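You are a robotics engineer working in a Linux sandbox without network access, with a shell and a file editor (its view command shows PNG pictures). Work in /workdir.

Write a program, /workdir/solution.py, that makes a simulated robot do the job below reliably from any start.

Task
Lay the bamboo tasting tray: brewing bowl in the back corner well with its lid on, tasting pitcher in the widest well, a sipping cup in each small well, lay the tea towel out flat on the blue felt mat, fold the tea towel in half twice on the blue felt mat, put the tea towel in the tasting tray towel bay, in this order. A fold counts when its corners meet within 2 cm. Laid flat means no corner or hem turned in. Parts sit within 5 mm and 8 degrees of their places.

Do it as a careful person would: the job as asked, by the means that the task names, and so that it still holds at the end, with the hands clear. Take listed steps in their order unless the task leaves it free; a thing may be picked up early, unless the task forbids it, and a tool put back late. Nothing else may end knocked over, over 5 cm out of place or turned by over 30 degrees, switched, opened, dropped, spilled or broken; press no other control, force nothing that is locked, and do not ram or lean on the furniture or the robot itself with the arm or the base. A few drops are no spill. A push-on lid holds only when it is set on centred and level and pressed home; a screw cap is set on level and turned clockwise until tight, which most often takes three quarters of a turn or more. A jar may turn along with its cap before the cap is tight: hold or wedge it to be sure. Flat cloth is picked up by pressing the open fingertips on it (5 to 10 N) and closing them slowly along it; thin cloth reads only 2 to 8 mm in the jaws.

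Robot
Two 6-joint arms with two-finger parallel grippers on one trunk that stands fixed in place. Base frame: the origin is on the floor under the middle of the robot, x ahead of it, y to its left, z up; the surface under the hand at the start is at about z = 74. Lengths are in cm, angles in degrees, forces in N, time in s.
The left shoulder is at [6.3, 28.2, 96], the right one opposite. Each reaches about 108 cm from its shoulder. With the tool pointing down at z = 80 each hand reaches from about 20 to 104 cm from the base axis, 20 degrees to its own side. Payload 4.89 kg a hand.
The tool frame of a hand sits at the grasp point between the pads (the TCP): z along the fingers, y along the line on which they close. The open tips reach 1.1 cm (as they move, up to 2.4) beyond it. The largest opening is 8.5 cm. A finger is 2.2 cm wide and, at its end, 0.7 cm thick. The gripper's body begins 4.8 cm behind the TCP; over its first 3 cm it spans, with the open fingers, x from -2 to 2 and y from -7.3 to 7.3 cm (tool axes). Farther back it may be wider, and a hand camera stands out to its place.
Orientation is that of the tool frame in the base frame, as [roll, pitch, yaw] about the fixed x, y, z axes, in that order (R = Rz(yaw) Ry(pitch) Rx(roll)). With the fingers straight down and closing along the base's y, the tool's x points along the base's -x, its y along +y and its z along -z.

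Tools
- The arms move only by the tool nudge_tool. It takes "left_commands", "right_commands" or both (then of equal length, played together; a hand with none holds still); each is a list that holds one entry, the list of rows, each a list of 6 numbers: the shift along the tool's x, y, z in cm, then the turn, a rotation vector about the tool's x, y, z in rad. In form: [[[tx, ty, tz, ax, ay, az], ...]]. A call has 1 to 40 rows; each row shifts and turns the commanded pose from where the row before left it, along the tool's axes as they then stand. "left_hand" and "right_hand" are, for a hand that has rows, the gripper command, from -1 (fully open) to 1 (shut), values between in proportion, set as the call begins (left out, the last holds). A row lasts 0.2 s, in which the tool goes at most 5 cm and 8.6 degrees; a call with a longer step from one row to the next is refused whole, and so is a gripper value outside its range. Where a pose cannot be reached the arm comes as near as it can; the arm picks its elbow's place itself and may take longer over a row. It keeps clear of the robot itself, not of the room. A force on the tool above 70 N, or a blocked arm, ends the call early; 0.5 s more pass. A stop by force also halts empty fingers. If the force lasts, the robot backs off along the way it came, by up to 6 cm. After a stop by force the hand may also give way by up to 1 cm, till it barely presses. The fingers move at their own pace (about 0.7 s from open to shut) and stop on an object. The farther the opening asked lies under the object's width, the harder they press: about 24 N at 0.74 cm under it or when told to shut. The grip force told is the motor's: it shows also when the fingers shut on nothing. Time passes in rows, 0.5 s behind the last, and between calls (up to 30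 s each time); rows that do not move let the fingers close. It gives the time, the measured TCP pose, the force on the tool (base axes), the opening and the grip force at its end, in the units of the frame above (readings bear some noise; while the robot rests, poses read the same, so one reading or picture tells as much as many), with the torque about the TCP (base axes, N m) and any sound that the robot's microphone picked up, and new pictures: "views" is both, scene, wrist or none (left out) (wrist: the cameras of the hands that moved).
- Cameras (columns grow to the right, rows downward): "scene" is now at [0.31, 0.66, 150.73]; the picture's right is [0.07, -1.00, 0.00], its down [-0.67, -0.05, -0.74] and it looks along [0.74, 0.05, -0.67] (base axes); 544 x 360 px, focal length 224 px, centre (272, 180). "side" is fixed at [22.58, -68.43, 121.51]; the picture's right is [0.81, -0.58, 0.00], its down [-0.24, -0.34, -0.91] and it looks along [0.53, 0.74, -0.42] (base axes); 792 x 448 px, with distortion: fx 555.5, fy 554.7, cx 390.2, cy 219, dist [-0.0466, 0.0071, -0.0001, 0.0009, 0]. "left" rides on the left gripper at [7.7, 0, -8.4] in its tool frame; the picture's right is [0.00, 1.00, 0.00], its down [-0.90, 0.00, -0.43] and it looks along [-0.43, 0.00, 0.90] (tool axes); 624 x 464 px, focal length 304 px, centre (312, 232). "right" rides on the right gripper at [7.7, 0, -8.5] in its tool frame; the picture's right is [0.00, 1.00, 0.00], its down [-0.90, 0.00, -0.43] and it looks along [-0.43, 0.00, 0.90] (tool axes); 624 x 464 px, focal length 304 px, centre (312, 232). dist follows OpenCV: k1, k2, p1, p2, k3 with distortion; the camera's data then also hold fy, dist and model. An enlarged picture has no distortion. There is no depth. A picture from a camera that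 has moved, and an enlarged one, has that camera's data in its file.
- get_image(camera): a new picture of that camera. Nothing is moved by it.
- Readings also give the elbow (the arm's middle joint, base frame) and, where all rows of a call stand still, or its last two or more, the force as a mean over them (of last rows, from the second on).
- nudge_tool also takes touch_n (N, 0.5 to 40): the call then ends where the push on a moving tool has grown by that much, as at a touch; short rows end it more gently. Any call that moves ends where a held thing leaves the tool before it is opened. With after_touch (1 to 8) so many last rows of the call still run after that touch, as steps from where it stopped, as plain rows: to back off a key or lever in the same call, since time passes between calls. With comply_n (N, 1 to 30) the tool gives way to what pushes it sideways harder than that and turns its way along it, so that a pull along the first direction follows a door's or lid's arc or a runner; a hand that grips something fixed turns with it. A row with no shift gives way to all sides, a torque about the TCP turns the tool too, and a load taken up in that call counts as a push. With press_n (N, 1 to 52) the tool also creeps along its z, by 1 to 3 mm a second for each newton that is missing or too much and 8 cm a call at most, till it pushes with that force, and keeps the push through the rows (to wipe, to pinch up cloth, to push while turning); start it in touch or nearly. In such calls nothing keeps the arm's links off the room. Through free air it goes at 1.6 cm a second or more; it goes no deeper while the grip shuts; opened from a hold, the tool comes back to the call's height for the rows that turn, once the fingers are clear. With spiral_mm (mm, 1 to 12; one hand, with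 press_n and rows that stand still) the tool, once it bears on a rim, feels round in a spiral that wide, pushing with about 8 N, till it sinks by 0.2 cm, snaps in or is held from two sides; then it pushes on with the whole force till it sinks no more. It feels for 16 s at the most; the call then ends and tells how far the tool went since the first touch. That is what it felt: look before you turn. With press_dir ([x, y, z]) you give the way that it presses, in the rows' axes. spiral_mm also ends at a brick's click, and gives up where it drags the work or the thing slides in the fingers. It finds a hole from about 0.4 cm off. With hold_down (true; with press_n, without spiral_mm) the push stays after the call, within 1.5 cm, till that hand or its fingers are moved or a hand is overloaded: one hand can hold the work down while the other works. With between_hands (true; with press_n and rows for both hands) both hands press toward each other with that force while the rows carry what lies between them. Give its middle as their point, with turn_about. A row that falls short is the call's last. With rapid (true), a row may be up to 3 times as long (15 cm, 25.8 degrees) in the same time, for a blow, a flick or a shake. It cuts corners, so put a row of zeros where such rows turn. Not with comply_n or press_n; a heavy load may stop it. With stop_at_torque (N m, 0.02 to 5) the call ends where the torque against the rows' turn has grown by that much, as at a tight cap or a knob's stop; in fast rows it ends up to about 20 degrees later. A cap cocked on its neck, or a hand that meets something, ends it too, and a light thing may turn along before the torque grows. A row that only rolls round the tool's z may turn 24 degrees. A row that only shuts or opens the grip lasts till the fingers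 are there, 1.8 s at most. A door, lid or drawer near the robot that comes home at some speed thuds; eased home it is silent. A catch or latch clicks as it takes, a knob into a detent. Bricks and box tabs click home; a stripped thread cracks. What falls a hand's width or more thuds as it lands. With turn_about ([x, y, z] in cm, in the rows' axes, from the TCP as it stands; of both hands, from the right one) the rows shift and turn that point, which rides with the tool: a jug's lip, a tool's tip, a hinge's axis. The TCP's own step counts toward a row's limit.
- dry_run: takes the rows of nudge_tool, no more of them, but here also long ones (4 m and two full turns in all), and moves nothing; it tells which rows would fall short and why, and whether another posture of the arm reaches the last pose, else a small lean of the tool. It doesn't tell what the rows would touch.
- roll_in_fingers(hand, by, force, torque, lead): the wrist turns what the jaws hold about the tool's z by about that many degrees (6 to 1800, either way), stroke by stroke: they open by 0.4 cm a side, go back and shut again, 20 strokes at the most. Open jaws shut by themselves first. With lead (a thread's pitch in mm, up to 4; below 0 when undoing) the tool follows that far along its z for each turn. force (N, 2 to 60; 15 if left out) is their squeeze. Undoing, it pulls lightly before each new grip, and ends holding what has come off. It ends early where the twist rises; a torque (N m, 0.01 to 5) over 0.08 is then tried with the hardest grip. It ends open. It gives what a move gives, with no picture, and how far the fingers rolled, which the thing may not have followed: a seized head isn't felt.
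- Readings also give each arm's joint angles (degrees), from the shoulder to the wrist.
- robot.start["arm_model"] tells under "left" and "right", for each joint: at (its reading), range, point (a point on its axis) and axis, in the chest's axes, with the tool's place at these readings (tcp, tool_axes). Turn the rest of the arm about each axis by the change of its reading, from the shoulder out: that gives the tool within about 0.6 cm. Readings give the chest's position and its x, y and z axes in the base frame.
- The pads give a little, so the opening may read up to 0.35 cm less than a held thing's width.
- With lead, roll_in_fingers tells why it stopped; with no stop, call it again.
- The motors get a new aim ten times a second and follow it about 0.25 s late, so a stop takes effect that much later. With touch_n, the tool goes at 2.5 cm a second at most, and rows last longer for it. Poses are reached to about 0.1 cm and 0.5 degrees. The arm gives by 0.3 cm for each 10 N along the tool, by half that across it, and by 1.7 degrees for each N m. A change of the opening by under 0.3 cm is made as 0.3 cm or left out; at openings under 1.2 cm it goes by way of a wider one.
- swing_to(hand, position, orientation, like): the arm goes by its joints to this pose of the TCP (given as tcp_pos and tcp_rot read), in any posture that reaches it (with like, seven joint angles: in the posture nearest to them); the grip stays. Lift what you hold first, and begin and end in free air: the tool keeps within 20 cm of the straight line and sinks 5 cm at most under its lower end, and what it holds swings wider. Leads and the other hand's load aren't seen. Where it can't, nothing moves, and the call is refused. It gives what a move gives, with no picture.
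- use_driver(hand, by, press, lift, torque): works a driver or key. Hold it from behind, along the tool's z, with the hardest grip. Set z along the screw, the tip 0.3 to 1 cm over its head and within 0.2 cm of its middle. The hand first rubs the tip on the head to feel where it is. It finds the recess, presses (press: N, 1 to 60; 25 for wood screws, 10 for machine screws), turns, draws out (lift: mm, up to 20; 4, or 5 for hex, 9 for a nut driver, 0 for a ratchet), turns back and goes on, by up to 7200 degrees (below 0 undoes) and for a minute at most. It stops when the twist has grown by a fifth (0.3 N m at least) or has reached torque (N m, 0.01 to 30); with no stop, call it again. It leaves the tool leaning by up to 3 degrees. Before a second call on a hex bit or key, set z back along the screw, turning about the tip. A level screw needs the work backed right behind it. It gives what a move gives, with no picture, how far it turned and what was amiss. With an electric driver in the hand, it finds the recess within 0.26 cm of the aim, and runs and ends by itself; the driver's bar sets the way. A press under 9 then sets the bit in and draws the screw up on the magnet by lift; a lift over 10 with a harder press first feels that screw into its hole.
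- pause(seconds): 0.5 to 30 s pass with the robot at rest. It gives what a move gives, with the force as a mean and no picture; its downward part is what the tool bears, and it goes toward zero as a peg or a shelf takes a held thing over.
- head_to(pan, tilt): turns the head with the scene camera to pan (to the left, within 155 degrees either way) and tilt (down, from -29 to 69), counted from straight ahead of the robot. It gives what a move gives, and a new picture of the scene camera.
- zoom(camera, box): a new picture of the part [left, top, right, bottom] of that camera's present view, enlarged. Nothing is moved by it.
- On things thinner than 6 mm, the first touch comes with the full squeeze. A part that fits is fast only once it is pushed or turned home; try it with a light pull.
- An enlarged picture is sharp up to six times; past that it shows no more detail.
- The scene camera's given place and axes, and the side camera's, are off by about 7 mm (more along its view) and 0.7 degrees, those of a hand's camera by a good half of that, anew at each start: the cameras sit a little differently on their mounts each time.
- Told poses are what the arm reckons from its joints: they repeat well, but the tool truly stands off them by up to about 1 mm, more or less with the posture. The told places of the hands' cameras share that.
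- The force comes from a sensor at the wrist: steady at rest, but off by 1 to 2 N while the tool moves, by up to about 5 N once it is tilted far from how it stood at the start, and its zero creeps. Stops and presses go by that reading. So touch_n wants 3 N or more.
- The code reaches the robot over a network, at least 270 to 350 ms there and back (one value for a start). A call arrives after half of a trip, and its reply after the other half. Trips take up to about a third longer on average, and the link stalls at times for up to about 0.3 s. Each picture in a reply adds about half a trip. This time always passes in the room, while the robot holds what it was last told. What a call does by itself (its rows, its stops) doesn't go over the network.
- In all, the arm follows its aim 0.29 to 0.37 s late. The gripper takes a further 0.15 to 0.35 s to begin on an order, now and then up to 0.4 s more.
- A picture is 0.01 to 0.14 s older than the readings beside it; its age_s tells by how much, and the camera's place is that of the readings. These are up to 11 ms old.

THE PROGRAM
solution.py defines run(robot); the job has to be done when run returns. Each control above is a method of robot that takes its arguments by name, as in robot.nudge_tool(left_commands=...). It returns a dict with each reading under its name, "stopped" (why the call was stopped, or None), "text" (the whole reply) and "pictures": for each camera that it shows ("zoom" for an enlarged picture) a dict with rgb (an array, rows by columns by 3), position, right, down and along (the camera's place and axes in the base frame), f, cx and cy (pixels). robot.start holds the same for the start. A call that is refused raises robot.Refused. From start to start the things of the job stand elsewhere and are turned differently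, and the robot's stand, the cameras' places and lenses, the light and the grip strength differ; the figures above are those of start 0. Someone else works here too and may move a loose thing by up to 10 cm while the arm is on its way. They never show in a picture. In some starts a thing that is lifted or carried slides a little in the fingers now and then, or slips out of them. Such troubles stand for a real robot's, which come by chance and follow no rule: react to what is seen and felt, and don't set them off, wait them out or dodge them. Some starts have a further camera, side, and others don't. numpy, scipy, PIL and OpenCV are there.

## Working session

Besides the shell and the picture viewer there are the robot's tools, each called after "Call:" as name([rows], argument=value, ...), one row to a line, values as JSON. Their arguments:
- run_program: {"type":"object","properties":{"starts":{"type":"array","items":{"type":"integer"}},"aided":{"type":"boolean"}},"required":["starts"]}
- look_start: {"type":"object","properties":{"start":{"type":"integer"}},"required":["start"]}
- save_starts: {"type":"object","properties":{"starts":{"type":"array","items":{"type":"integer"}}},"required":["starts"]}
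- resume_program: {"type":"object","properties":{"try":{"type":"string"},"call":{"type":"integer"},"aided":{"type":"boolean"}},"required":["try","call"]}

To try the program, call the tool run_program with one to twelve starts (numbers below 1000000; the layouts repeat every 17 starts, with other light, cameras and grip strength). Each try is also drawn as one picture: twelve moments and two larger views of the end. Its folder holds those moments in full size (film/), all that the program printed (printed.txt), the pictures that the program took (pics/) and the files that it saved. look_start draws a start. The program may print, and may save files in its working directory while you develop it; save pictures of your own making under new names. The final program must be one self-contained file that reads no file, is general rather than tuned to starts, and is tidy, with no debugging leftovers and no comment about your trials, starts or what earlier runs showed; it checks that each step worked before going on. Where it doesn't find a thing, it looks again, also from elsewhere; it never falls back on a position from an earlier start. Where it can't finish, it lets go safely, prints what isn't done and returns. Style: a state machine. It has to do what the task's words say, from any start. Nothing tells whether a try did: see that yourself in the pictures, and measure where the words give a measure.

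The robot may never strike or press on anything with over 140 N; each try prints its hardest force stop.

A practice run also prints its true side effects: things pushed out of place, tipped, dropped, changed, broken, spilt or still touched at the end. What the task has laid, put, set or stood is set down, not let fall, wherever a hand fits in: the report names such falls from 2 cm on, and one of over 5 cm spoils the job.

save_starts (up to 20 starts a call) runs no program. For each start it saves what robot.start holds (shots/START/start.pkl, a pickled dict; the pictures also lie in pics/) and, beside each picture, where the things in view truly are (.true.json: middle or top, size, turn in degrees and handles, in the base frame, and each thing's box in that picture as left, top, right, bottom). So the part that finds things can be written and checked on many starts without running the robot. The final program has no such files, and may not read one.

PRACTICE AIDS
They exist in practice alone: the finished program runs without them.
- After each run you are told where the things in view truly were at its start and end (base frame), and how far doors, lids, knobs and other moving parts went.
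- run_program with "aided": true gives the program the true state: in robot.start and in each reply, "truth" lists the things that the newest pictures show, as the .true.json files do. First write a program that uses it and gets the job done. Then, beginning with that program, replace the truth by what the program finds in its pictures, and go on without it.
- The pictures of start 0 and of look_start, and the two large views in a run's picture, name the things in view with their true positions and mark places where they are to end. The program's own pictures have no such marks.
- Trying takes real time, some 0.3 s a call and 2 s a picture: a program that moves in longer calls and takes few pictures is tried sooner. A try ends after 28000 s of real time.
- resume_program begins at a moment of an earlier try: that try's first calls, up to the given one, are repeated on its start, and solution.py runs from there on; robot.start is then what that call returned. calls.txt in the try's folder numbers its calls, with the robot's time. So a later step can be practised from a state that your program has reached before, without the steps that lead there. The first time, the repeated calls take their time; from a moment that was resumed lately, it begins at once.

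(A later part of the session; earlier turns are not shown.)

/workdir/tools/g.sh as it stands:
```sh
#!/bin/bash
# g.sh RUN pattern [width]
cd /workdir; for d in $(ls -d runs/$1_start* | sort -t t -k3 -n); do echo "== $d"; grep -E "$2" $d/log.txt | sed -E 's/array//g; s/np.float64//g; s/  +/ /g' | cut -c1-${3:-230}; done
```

View /workdir/out/m.png

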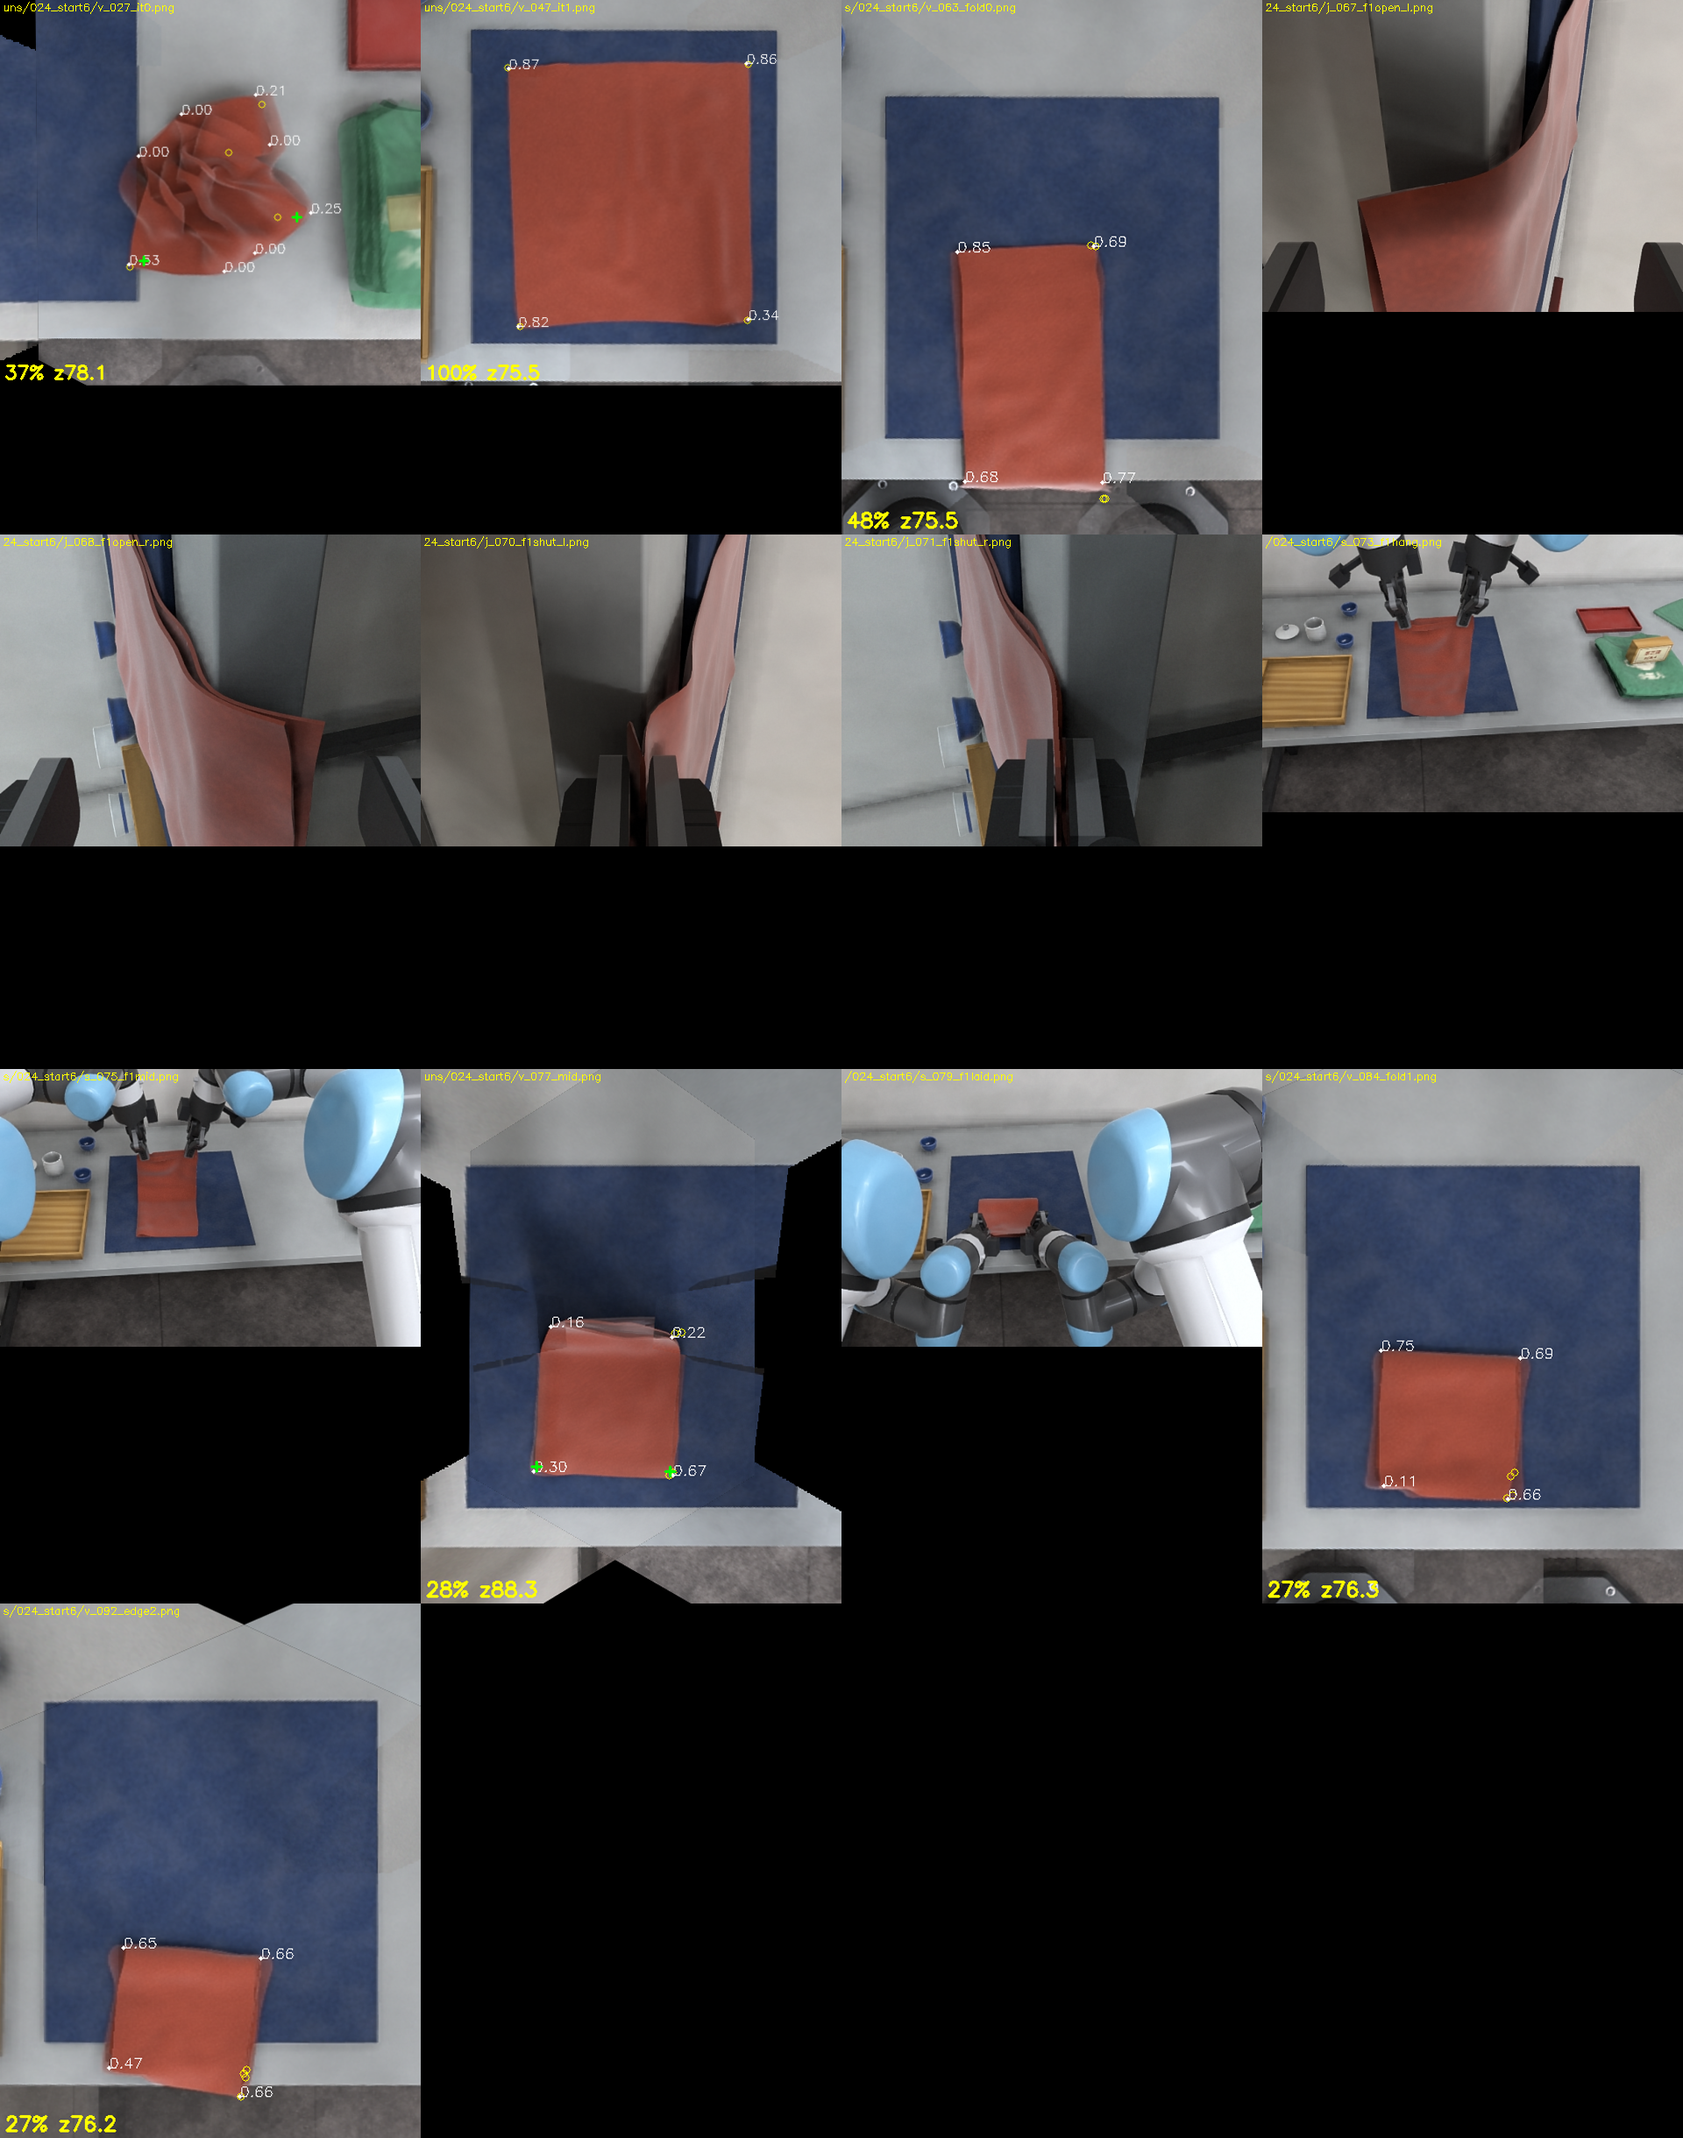

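View /workdir/start0/pics/000_scene.png

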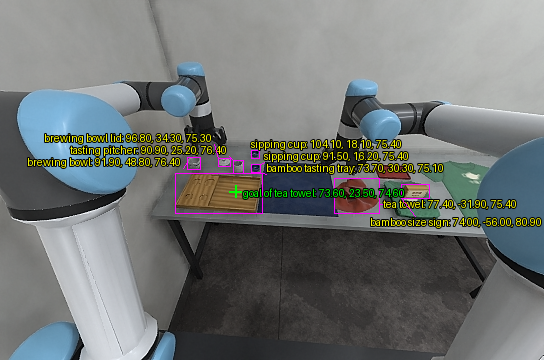

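```bash
cd /workdir; cat dev/e15.py; sed -n 1,41p dev/e14.py | cut -c1-260; tools/g.sh 023 "VARIANT|GAPS|GRAB" 200 | head -70
```

```text
def let_out(c,hands,op=2.6):
    b=c.body; b.hold(hands,rows=2,opening=op)
    b.move({h:[(b.position(h)-3*b.rotation(h)[:,2],b.rotation(h)),(b.position(h)-3*b.rotation(h)[:,2]+5*UP,b.rotation(h))] for h in hands},step=1.5)
def tips(c): return {h:c.tips(h) for h in HANDS}
def jaws(r,name,hands=HANDS):
    for h in hands: jaw(r,h,name)
def drape(c,ends,turns,splays,drop,goal,line,way,floor=MAT_Z,drag=5,lean=15,height=1.3):
    left,right=(ends[h] for h in HANDS)
    middle,span,start=(left+right)[:2]/2,dist(left[:2],right[:2])-0.2,heading(left-right)
    ahead,top=way*direction(line-90),floor-MAT_Z+drop+2.5
    above=goal-(drop+drag)*ahead
    A=lambda m,z,l,ln=0.: c.abreast(m,z,span,turns,l,ln,splays)
    S=[A(middle,z,start) for z in (max(e[2] for e in ends.values())-MAT_Z+1,top)]
    S+=[A(middle+s*(above-middle),top,start+s*wrap(line-start)) for s in (.25,.5,.75,1.)]
    return S+[A(goal-back*ahead,floor-MAT_Z+z,line,way*s*lean) for back,z,s in ((drop+drag-4,drop-1.,0.),(3.5,3.5,1.),(0.,height,1.))]
def lay(r,c,S,name,pics=True):
    c.carry(S[:6],step=2.2); scene(r,name+'hang'); log('HANG',own(r).tolist(),r.tw['top_z'],list(tips(c).values()))
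    c.carry(S[6:],step=1.2); r.get_image(camera='right'); log('LAID',own(r).tolist(),gaps(r),list(tips(c).values()))
    E={h:c.body.pose(h) for h in HANDS}; let_out(c,HANDS)
    if pics: jaws(r,name+'out')
    return E
def fold_pinches(c,t,turns,op,shift,insets,leans):
    q=np.roll(t.quad,-1,0); ends={'left':q[:2].mean(0),'right':q[2:].mean(0)}; line=heading(ends['left']-ends['right'])
    return {h:c.pinch_on_rim(h,t,e+shift*direction(line-90),SIDE[h]*direction(line),line+turns[h],op,insets[h],leans[h]) for h,e in ends.items()}
def grab(c,name): b=c.body; log('GRAB',name,[(b.opening(h),b.squeeze(h)) for h in HANDS],list(tips(c).values()))
def run2(robot):
    v=which(robot); r,j,b,c=setup(robot); G_.update(r=r,c=c); r.head_to(pan=-4,tilt=44)
    delta=[.7,1.2][v%2]; ln=[12,26][v//2%2]; op=[3.6,4.4,5.2][v//4]; th=[15,30,45][v%3]
    log("VARIANT delta",delta,'lean',ln,'op',op,'th',th)
    t=spread(r,c)
    if not isflat(t): return
    T={'left':180,'right':180}; P=fold_pinches(c,t,T,4.,-(delta+.5)/2,{h:1.6 for h in HANDS},{h:0 for h in HANDS}); hover(c,P); c.take(P); grab(c,'f0')
    lay(r,c,drape(c,tips(c),T,None,12.8,c.mat.centre+(2,5),162,1),'f0',False)
    t=c.look(c.mat.centre); snap(r,c,t,'fold0'); log('GAPS0',gaps(r))
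    T={'left':180,'right':0}; L={'left':8,'right':ln}
    P=fold_pinches(c,t,T,op,0.2,{'left':1.3,'right':.35+1.1*np.cos(np.radians(ln))},L); hover(c,P); jaw(r,'right','f1hover'); c.take(P); grab(c,'f1'); jaws(r,'f1grab')
    ends=tips(c); span=dist(ends['left'][:2],ends['right'][:2])-.2; goal=c.mat.centre+(-8,0)
    E=lay(r,c,drape(c,ends,T,L,13.7-op/2,goal,90,-1),'f1')
    t=c.look(c.mat.centre); snap(r,c,t,'fold1'); log('GAPS1',gaps(r))
    # regrip the spine
    edge=np.percentile(t.outline[np.abs(t.outline[:,1]-goal[1])<6,0],15); log('EDGE',edge,goal)
    o=4.5; s,k=np.sin(np.radians(th)),np.cos(np.radians(th))
    def poses(x,z):
        out={}
        for h in HANDS:
            rot=turn((0,1,0),-th)@tool_down(90+T[h],L[h]); pose=by_tips(np.array([x,goal[1]+SIDE[h]*span/2,0.]),rot,o)
            out[h]=raised(pose,MAT_Z+z-gripper_points(*pose,o)[:,2].min())
        return out
    x0=edge-.5+o/2*k
    b.travel_both({h:(p[0]-5*p[1][:,2]+2*UP,p[1]) for h,p in poses(x0,0).items()},opening=o)
    b.move(as_paths([poses(x0,.6),poses(x0,.05),poses(x0+1.2,.05)]),step=.5,touch_n=5); jaws(r,'scoop')
    b.hold(HANDS,rows=2,opening=0.); grab(c,'bay'); jaws(r,'baygrab')
    if not all(c.holds(h) for h in HANDS): c.release(HANDS); return
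    bay=bay_of(true_tray(r))
    lay(r,c,drape(c,tips(c),T,L,12.5,bay.at(-6.5,0),bay.yaw+90,-1,BAY_Z+.2,drag=3,height=1.8),'bay',False)
    t=c.look(bay.centre,BAY_Z+.5); snap(r,c,t,'bay',at=bay.centre); log('GAPS2',gaps(r),bay.local(own(r)).round(1).tolist())
def let_out(c,hands):
    b=c.body; b.hold(hands,rows=2,opening=2.6)
    b.move({h:[(b.position(h)-3*b.rotation(h)[:,2],b.rotation(h)),(b.position(h)-3*b.rotation(h)[:,2]+5*UP,b.rotation(h))] for h in hands},step=1.5)
def lay(r,c,S,name,hands=HANDS):
    S=[{h:s[h] for h in hands} for s in S]
    c.carry(S[:6],step=2.2); scene(r,name+'hang'); log('HANG',own(r).tolist(),r.tw['top_z'],[c.tips(h) for h in hands])
    c.carry(S[6:],step=1.2); scene(r,name+'laid'); log('LAID',own(r).tolist(),gaps(r),[c.tips(h) for h in hands])
    let_out(c,hands)
def tips(c): return {h:c.tips(h) for h in HANDS}
def run2(robot):
    global FOLD_HEIGHT,FOLD_LEAN
    v=which(robot); r,j,b,c=setup(robot); G_.update(r=r,c=c); r.head_to(pan=-4,tilt=44)
    op=[4.,5.5][v//6]; FOLD_LEAN,FOLD_HEIGHT=[(0,1.),(15,1.3),(28,1.6)][v%3]; mode=['both','tent6','tent9','one'][v%4]
    log("VARIANT",op,FOLD_LEAN,mode)
    t=spread(r,c)
    if not isflat(t): return
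    T={'left':180,'right':180}; P=c.plan_fold(t,1,T,op); hover(c,P); c.take(P); log('GRAB',[(b.opening(h),b.squeeze(h)) for h in HANDS],{h:p.point for h,p in P.items()})
    lay(r,c,c.drape_stations(tips(c),T,14.8-op/2,c.mat.centre+(0,5),162,1),'f0')
    t=c.look(c.mat.centre); snap(r,c,t,'fold0'); log('GAPS0',gaps(r))
    T={'left':180,'right':0}; P=c.plan_fold(t,1,T,op); hands=HANDS; A,B=P['left'].point,P['right'].point; u=unit(B-A)
    if mode=='both': hover(c,P); c.take(P); E=tips(c)
    else:
        j.park('right'); hover(c,{'left':P['left']}); c.take({'left':P['left']})
        if mode=='one': hands=['left']; E={'left':c.tips('left'),'right':lifted(B,c.tips('left')[2])}
        else:
            h=float(mode[4:]); pos,rot=by_tips(lifted(A,MAT_Z+h),tool_down(P['left'].yaw,12)); c.carry([{'left':(pos,rot)}],step=1.); scene(r,'tent')
            s=np.sqrt(12.8**2-h*h)*.76; rot=tool_down(P['right'].yaw,22); pose=by_tips(lifted(A+s*u,MAT_Z+.95),rot,7.)
            b.travel('right',(pose[0]-5*rot[:,2],rot),opening=7.); r.get_image(camera='right'); log('TENT',own(r).tolist())
            b.move({'right':[pose]},step=.5,touch_n=4); b.hold(['right'],rows=2,opening=0.); scene(r,'tent2'); E=tips(c)
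    log('GRAB',[(b.opening(h),b.squeeze(h)) for h in HANDS],E)
    lay(r,c,c.drape_stations(E,T,13.7-op/2,c.mat.centre+(-8,0),90,-1),'f1',hands)
    t=c.look(c.mat.centre); snap(r,c,t,'fold1'); log('GAPS1',gaps(r))
    a,e=t.quad[2],t.quad[3]; u=unit(a-e); hands=HANDS if v%2==0 else ['left']; ends={'left':a-2*u,'right':e+2*u}
    at=ends if len(hands)==2 else {'left':(a+e)/2}
    P={h:c.pinch_on_rim(h,t,p,outward(-u),heading(u)+T[h],4.5,1.2,splay(dist(a,e)-4)*(len(hands)-1)) for h,p in at.items()}
    if len(hands)==1: j.park('right')
    hover(c,P); c.take(P); log('GRAB',[(b.opening(h),b.squeeze(h)) for h in hands])
    bay=bay_of(true_tray(r)); E=tips(c); goal=bay.at(-5.5,0)
    if len(hands)==1: E['right']=E['left']-lifted(14.8*u,0); goal=bay.at(-5.5,-7.25)
    lay(r,c,c.drape_stations(E,T,12.5,goal,bay.yaw+90,-1,BAY_Z+.5),'bay',hands)
    t=c.look(bay.centre,BAY_Z+.5); snap(r,c,t,'bay',at=bay.centre); log('GAPS2',gaps(r),bay.local(own(r)).tolist())
== runs/023_start0
VARIANT delta 0.7 lean 12 op 3.6 th 15
GRAB f0 [(0.23, 24.3), (0.23, 23.9)] [([78.86, 5.66, 74.83]), ([ 79.78, -18.08, 74.83])]
GAPS0 {'03': (0.7, 0.7), '12': (0.9, 0.9)}
GRAB f1 [(0.32, 23.2), (0.23, 23.3)] [([83.18, -0.85, 74.87]), ([ 79.56, -11.86, 75.05])]
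GAPS1 {'01': (3.1, 3.1), '02': (4.6, 4.6), '03': (4.1, 4.1), '12': (1.9, 2.0), '13': (1.9, 1.9), '23': (0.8, 0.8)}
GRAB bay [(0.35, 23.0), (0.29, 24.2)] [([73.53, 0.07, 75.15]), ([ 73.62, -11.11, 75.31])]
GAPS2 {'01': (2.7, 2.7), '02': (4.6, 4.6), '03': (4.9, 4.9), '12': (2.0, 2.0), '13': (2.5, 2.5), '23': (1.0, 1.0)} [[7.3, -1.8], [6.7, -4.4], [5.7, -6.2], [4.7, -6.0]]
== runs/023_start1
VARIANT delta 1.2 lean 12 op 3.6 th 30
GRAB f0 [(0.24, 20.3), (0.24, 21.0)] [([78.72, 5.49, 74.93]), ([ 79.94, -18.25, 74.88])]
GAPS0 {'03': (0.9, 0.9), '12': (0.7, 0.7)}
GRAB f1 [(0.24, 20.9), (0.24, 20.9)] [([83.37, -0.94, 74.95]), ([ 79.59, -11.88, 74.99])]
GAPS1 {'01': (2.6, 2.6), '02': (3.8, 3.8), '03': (3.2, 3.2), '12': (1.6, 1.6), '13': (1.0, 1.1), '23': (0.6, 0.6)}
GRAB bay [(0.36, 20.4), (0.19, 20.2)] [([73.98, 0.21, 75.82]), ([ 73.7 , -11.15, 75.82])]
GAPS2 {'01': (3.3, 3.3), '02': (2.7, 2.8), '03': (4.5, 4.6), '12': (2.5, 2.5), '13': (6.1, 6.2), '23': (3.7, 3.7)} [[4.6, -2.6], [7.7, -3.6], [5.7, -5.1], [2.3, -6.4]]
== runs/023_start2
VARIANT delta 0.7 lean 26 op 3.6 th 45
GRAB f0 [(0.23, 35.8), (0.23, 35.4)] [([78.9 , 5.71, 74.78]), ([ 79.73, -18.22, 74.78])]
GAPS0 {'03': (0.5, 0.5), '12': (0.8, 0.8)}
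GRAB f1 [(0.2, 14.7), (0.2, 35.0)] [([83.2 , -1. , 74.75]), ([ 79.62, -11.93, 75.17])]
GAPS1 {'01': (6.6, 6.6), '02': (7.9, 7.9), '03': (6.9, 6.9), '12': (5.9, 5.9), '13': (6.2, 6.2), '23': (1.4, 1.4)}
GRAB bay [(0.23, 36.0), (0.2, 35.9)] [([74.34, 0.18, 76.44]), ([ 74.09, -10.96, 76.7 ])]
GAPS2 {'01': (5.0, 5.0), '02': (7.5, 7.5), '03': (6.7, 6.8), '12': (4.0, 4.1), '13': (3.3, 3.3), '23': (0.8, 0.8)} [[4.1, 1.0], [7.6, -2.5], [5.9, -6.2], [6.1, -5.4]]
== runs/023_start3
VARIANT delta 1.2 lean 26 op 3.6 th 15
GRAB f0 [(0.24, 31.0), (0.24, 31.0)] [([77.82, 5.95, 74.79]), ([ 79.63, -17.98, 74.89])]
GAPS0 {'03': (2.2, 2.3), '12': (2.6, 2.6)}
GRAB f1 [(0.21, 30.6), (0.21, 30.9)] [([83.13, -0.79, 74.81]), ([ 79.08, -12.51, 75.22])]
GAPS1 {'01': (0.8, 0.8), '02': (5.0, 5.1), '03': (3.7, 3.7), '12': (4.6, 4.6), '13': (3.6, 3.6), '23': (2.2, 2.2)}
GRAB bay [(0.36, 31.1), (0.24, 31.0)] [([74.01, 0.51, 75.24]), ([ 73.99, -11.38, 75.42])]
GAPS2 {'01': (0.7, 0.7), '02': (5.4, 5.4), '03': (4.3, 4.3), '12': (4.7, 4.7), '13': (3.9, 3.9), '23': (3.6, 3.6)} [[5.2, -7.2], [5.4, -6.6], [5.9, -1.9], [2.8, -3.6]]
== runs/023_start4
VARIANT delta 0.7 lean 12 op 4.4 th 30
GRAB f0 [(0.25, 23.4), (0.25, 24.0)] [([78.78, 5.8 , 74.74]), ([ 80. , -17.98, 74.76])]
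GAPS0 {'03': (0.4, 0.4), '12': (0.9, 0.9)}
GRAB f1 [(0.25, 23.8), (0.25, 23.8)] [([83.34, -0.67, 74.92]), ([ 79.91, -11.92, 74.99])]
GAPS1 {'01': (5.8, 5.8), '02': (3.9, 3.9), '03': (5.1, 5.2), '12': (8.2, 8.2), '23': (1.3, 1.5)}
GRAB bay [(0.99, 23.0), (0.25, 23.4)] [([73. , 0.25, 75.75]), ([ 72.86, -11.01, 76. ])]
GAPS2 {'01': (6.5, 6.5), '02': (5.2, 5.3), '03': (6.0, 6.0), '12': (8.9, 9.0), '13': (8.5, 8.5), '23': (1.5, 1.9)} [[9.1, -3.4], [6.9, 2.7], [4.7, -5.9], [3.4, -5.1]]
== runs/023_start5
VARIANT delta 1.2 lean 12 op 4.4 th 45
GRAB f0 [(0.24, 30.6), (0.24, 30.7)] [([78.59, 5.51, 74.76]), ([ 79.81, -18.34, 74.82])]
GAPS0 {'03': (0.6, 0.6), '12': (0.4, 0.5)}
GRAB f1 [(0.24, 30.8), (0.24, 31.5)] [([83.47, -0.67, 74.83]), ([ 79.73, -11.98, 75.04])]
GAPS1 {'01': (3.7, 4.6), '02': (3.8, 3.8), '03': (4.4, 4.4), '12': (2.6, 3.6), '13': (4.0, 4.8), '23': (1.3, 1.4)}
GRAB bay [(0.19, 30.7), (0.19, 31.1)] [([73.1 , 0.31, 76.46]), ([ 72.98, -11.19, 76.41])]
GAPS2 {'01': (1.9, 1.9), '02': (2.0, 2.0), '03': (2.3, 2.3), '12': (3.1, 3.1), '13': (3.2, 3.2), '23': (0.3, 0.3)} [[7.3, -4.7], [7.1, -2.8], [5.5, -5.4], [5.2, -5.3]]
== runs/023_start6
VARIANT delta 0.7 lean 26 op 4.4 th 15
GRAB f0 [(0.24, 43.3), (0.15, 42.5)] [([78.08, 6.05, 74.89]), ([ 79.8 , -17.53, 74.78])]
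GAPS0 {'03': (1.9, 2.0), '12': (3.0, 3.0)}
GRAB f1 [(0.2, 43.0), (0.36, 12.0)] [([83.31, -1.15, 75.15]), ([ 78.77, -11.89, 75.21])]
GAPS1 {'01': (0.3, 0.3), '02': (3.5, 3.5), '03': (3.1, 3.1), '12': (3.2, 3.2), '13': (3.2, 3.2), '23': (5.1, 5.1)}
GRAB bay [(0.36, 42.9), (0.32, 42.6)] [([74.33, 0.34, 75.5 ]), ([ 74.21, -11.07, 75.45])]
GAPS2 {'01': (0.9, 1.0), '02': (3.5, 3.5), '03': (2.8, 2.8), '12': (2.6, 2.6), '13': (3.2, 3.2), '23': (5.2, 5.2)} [[5.6, -6.7], [5.9, -5.7], [6.8, -3.3], [2.8, -6.7]]
== runs/023_start7
VARIANT delta 1.2 lean 26 op 4.4 th 30
GRAB f0 [(0.23, 23.8), (0.2, 23.5)] [([78.61, 5.51, 74.76]), ([ 79.45, -18.42, 74.82])]
GAPS0 {'03': (2.0, 2.0), '12': (3.2, 3.2)}
GRAB f1 [(0.2, 23.6), (0.29, 23.8)] [([82.89, -1.44, 74.88]), ([ 78.48, -11.9 , 75.26])]
GAPS1 {'01': (0.9, 1.0), '02': (3.7, 3.7), '03': (3.4, 3.4), '12': (2.8, 2.8), '13': (3.5, 3.5), '23': (5.3, 5.3)}
GRAB bay [(0.2, 23.8), (0.29, 23.7)] [([73.16, 0.08, 75.75]), ([ 73.26, -11.03, 76.08])]
GAPS2 {'01': (0.6, 0.7), '02': (2.4, 2.4), '03': (5.4, 5.4), '12': (1.7, 1.8), '13': (5.7, 5.7), '23': (6.5, 6.5)} [[6.3, -7.0], [6.5, -6.4], [7.0, -4.7], [0.9, -7.0]]
== runs/023_start8
VARIANT delta 0.7 lean 12 op 5.2 th 45
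GRAB f0 [(0.25, 25.7), (0.25, 25.3)] [([78.67, 5.86, 74.84]), ([ 80.07, -17.89, 74.71])]
GAPS0 {'03': (0.4, 0.5), '12': (1.0, 1.0)}
GRAB f1 [(0.29, 24.3), (0.32, 26.4)] [([83.17, -0.9 , 74.94]), ([ 79.67, -11.98, 75.01])]
GAPS1 {'01': (1.9, 1.9), '02': (3.0, 3.0), '03': (4.3, 4.4), '12': (1.6, 1.6), '13': (2.8, 2.8), '23': (1.4, 1.4)}
```

```bash
cd /workdir; sed -n '/GAPS0 /,$p' runs/024_start6/log.txt | cut -c1-250; cat out/t5.py
```

```text
GAPS0 {'03': (0.2, 1.0), '12': (0.5, 0.5)}
CLAMP {'left': array([58.49,  3.53]), 'right': array([ 58.44, -10.6 ])} {'left': array([57.83,  1.53]), 'right': array([57.83, -8.6 ])}
  [64 t=137.9 306s n=8 ] l [50.41, 1.93, 90.14] F[0.5, -0.2, -0.4] w=7.0 g=0.1 r [50.34, -9.15, 90.33] F[-0.5, 1.3, -0.9] w=7.04 g=0.1 
  [65 t=140.0 308s n=6 ] l [49.71, 1.92, 75.07] F[0.5, 1.3, -1.8] w=7.04 g=0.0 r [49.64, -9.18, 75.05] F[-0.6, 0.0, -5.5] w=7.04 g=0.0 
  [66 t=143.4 311s n=6 {'touch_n': 6}] l [55.55, 1.9, 74.66] F[0.1, 0.9, -2.6] w=7.0 g=0.0 r [55.67, -9.16, 74.63] F[-2.2, -0.2, -6.2] w=7.04 g=0.1 
IN None
  [67 zoom]
  [68 zoom]
  [69 t=146.9 321s n=3 ] l [55.52, 1.88, 74.68] F[-0.3, 0.0, -1.8] w=0.36 g=42.9 r [55.68, -9.17, 74.79] F[-0.4, 1.2, -1.9] w=0.32 g=42.7 
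      tw [[56.4, -10.0, 74.5], [83.3, -9.6, 74.5], [83.1, -10.0, 74.6], [56.1, -10.8, 74.8]] 75.4 0.49
GRAB f1 [(0.36, 42.9), (0.32, 42.7)] [array([57.79,  1.46, 74.08]), array([57.92, -8.6 , 74.2 ])]
  [70 zoom]
  [71 zoom]
  [72 t=153.0 353s n=20 ] l [62.23, 1.94, 103.08] F[0.1, -1.7, 0.7] w=0.32 g=43.3 r [62.1, -9.22, 102.99] F[0.0, 2.4, 1.8] w=0.32 g=42.4 
      tw [[62.0, -10.1, 102.2], [61.4, -10.0, 75.1], [61.5, -10.0, 75.1], [62.2, -10.9, 102.3]] 102.4 0.05
  [73 zoom]
      tw [[62.0, -10.1, 102.2], [62.2, -10.0, 75.1], [62.3, -10.0, 75.1], [62.2, -10.9, 102.3]] 102.4 0.05
HANG [[62.0, -10.1, 102.2], [62.2, -10.0, 75.1], [62.3, -10.0, 75.1], [62.2, -10.9, 102.3]]
  [74 t=160.0 386s n=28 ] l [81.28, 1.96, 89.0] F[0.7, -0.3, -0.4] w=0.32 g=43.2 r [81.3, -9.21, 88.97] F[-1.2, 2.2, 1.7] w=0.32 g=43.1 
      tw [[81.3, -10.1, 88.2], [66.4, -9.5, 74.6], [66.7, -9.9, 74.5], [81.4, -10.8, 88.4]] 88.4 0.29
  [75 zoom]
      tw [[81.3, -10.1, 88.2], [66.4, -9.5, 74.6], [66.7, -9.9, 74.5], [81.5, -10.8, 88.4]] 88.4 0.29
  [76 pic left]
      tw [[81.3, -10.1, 88.2], [66.4, -9.5, 74.6], [66.7, -9.9, 74.5], [81.4, -10.8, 88.3]] 88.3 0.29
  [77 pic right]
LOOK 77 mid area 217 [74.01 -3.06] -3.0 [15.23 14.8 ] [13.03 14.65 13.83 14.25] [0.68 0.7  0.53 0.51] True own [[81.3, -10.1, 88.2], [66.4, -9.5, 74.6], [66.7, -9.9, 74.5], [81.4, -10.8, 88.3]] 0.29 88.3
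MID {'left': array([67.24,  4.46]), 'right': array([66.77, -9.54])} {'left': array([-0.65, -2.  ]), 'right': array([-0.6,  2. ])} {'03': (0.7, 0.7), '12': (0.5, 0.5)}
  [78 t=166.8 415s n=21 ] l [64.87, 3.09, 77.69] F[0.5, -0.7, -1.4] w=0.32 g=42.8 r [64.35, -8.02, 77.75] F[-0.3, 2.0, -3.6] w=0.32 g=43.3 
      tw [[65.0, -8.9, 77.2], [66.4, -9.5, 74.6], [66.7, -9.9, 74.5], [64.8, -9.7, 77.5]] 77.5 0.26
  [79 zoom]
  [80 t=169.1 424s n=2 ] l [64.87, 3.07, 77.69] F[0.6, 0.5, -1.3] w=2.01 g=0.0 r [64.36, -8.03, 77.75] F[-0.5, 0.8, -3.9] w=2.01 g=0.2 
      tw [[64.7, -9.1, 76.3], [66.4, -9.5, 74.6], [66.7, -9.9, 74.5], [64.8, -9.4, 77.5]] 77.5 0.27
  [81 t=173.0 429s n=15 ] l [59.83, 3.1, 86.68] F[0.2, 1.3, -1.6] w=2.01 g=0.1 r [59.33, -8.0, 86.72] F[-0.3, 1.5, -3.5] w=2.01 g=0.0 
      tw [[64.0, -9.1, 75.6], [66.3, -9.5, 74.6], [66.7, -9.9, 74.5], [64.3, -9.7, 76.0]] 76.3 0.27
  [82 t=175.9 432s n=9 ] l [74.03, 5.63, 103.38] F[0.5, -0.1, 0.1] w=8.52 g=0.1 r [73.94, -16.41, 103.54] F[0.3, 0.5, 1.7] w=8.52 g=0.0 
  [83 pic left]
  [84 pic right]
LOOK 84 fold1 area 216 [71.62 -2.99] -3.3 [14.98 15.04] [14.09 13.77 13.24 14.29] [0.31 0.34 0.88 0.33] True own [[64.0, -9.1, 75.6], [66.3, -9.5, 74.6], [66.7, -9.9, 74.5], [64.3, -9.7, 76.0]] 0.27 76.3
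GAPS1 {'01': (2.3, 2.5), '02': (2.8, 3.0), '03': (0.7, 0.8), '12': (0.6, 0.6), '13': (2.0, 2.4), '23': (2.4, 2.8)}
  [85 t=180.4 437s n=11 ] l [64.02, 28.61, 101.92] F[0.1, 0.3, -0.2] w=8.52 g=0.0 
  [86 t=183.6 440s n=11 ] r [81.88, -3.19, 81.45] F[-0.3, 0.2, 0.2] w=8.52 g=0.0 
  [87 t=187.3 443s n=13 {'touch_n': 3}] r [81.92, -3.16, 75.48] F[-0.3, 0.3, 2.1] w=8.52 g=0.1 stopped in row 13 (right hand): the force on the tool changed by as much as was asked; the
DOWN stopped in row 13 (right hand): the force on the tool changed by as much as was asked; the commanded pose now lies on the row's line, as far along as the tool got
Z 0.01436625340930675
  [88 t=191.5 454s n=16 ] r [70.81, -3.24, 75.45] F[0.7, -0.3, 1.0] w=8.52 g=0.1 
      tw [[59.2, -9.2, 74.1], [59.6, -9.0, 74.1], [60.1, -9.3, 74.1], [57.1, -8.7, 74.7]] 77.7 0.22
  [89 t=193.4 460s n=5 ] r [71.84, -3.16, 83.39] F[-0.3, -0.2, 1.4] w=8.52 g=0.0 
      tw [[59.3, -9.2, 74.1], [59.7, -9.0, 74.1], [60.1, -9.3, 74.1], [57.3, -8.7, 75.0]] 76.2 0.27
  [90 t=196.8 463s n=12 ] l [64.06, 5.55, 103.41] F[0.6, 0.1, 0.0] w=8.52 g=0.0 r [63.91, -16.54, 103.39] F[0.0, 1.3, 0.1] w=8.52 g=0.1 
  [91 pic left]
  [92 pic right]
LOOK 92 edge2 area 207 [65.41 -2.84] -7.3 [14.7  14.96] [14.01 12.81 13.71 14.28] [0.4  0.18 0.29 0.11] True own [[59.3, -9.2, 74.1], [59.7, -9.0, 74.1], [60.1, -9.3, 74.1], [57.3, -8.7, 75.0]] 0.27 76.2
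GAPS1b {'01': (0.4, 0.4), '02': (0.8, 0.8), '03': (2.1, 2.2), '12': (0.5, 0.5), '13': (2.4, 2.6), '23': (2.9, 3.0)}
CLAMP {'left': array([60.2 ,  4.88]), 'right': array([57.42, -8.55])} {'left': array([57.83,  2.88]), 'right': array([57.83, -6.55])}
  [93 t=200.4 468s n=6 ] l [50.45, 3.33, 90.19] F[0.5, 0.2, -0.9] w=7.0 g=0.1 r [50.38, -7.08, 90.22] F[-0.2, 2.5, -0.6] w=7.04 g=0.0 
  [94 t=202.6 470s n=6 ] l [49.72, 3.24, 76.92] F[0.8, 1.2, -2.3] w=7.0 g=0.1 r [49.7, -7.18, 76.36] F[-1.7, 0.1, -4.7] w=7.04 g=0.1 
CRASH Traceback (most recent call last):
  File "solution.py", line 1447, in run
    try: run2(robot)
         ~~~~^^^^^^^
  File "solution.py", line 1541, in run2
    K,pts=clamp(r,c,t,lean,'bay'); free=(t.sides[1]+t.sides[3])/2-over+.7; span=dist(pts['left'],pts['right'])
          ~~~~~^^^^^^^^^^^^^^^^^^
  File "solution.py", line 1491, in clamp
    b.go(as_paths([both(c,back(6),0,lean)]),step=3.);
    ~~~~^^^^^^^^^^^^^^^^^^^^^^^^^^^^^^^^^^^^^^^^^^^^
  File "solution.py", line 369, in go
    raise Trouble(reason)
<run_path>.Trouble: the arm fell short

import sys; sys.path.insert(0,'/workdir/dev')
from data import *
L=lib(); np.set_printoptions(precision=1,suppress=True,linewidth=200)
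class R: pass
r=R(); r.start=start(0); b=L.Body(r); mat=L.Rect(np.array([81,-5.5]),0.,np.array([36.,35.])); b.walls=mat.centre+(L.TABLE_BACK,L.TABLE_LEFT)+L.WALL_GAP; c=L.Cloth(b,mat)
T={'left':180,'right':0}
for y in (-5,0):
  for x in (76,80,83):
    for sp in (10,20):
      out=[]
      for ln in (20,30,40,50,60):
        P={h:L.by_tips(np.array([x,y+5.3*L.SIDE[h],76.]),L.turn((0,1,0),ln)@L.tool_down(90+T[h],sp)) for h in L.HANDS}
        out.append((ln,[round(float(b.arm[h].solve(*P[h])['spare']),1) for h in L.HANDS],round(float(b.room(P)),1)))
      print(y,x,sp,out)
```

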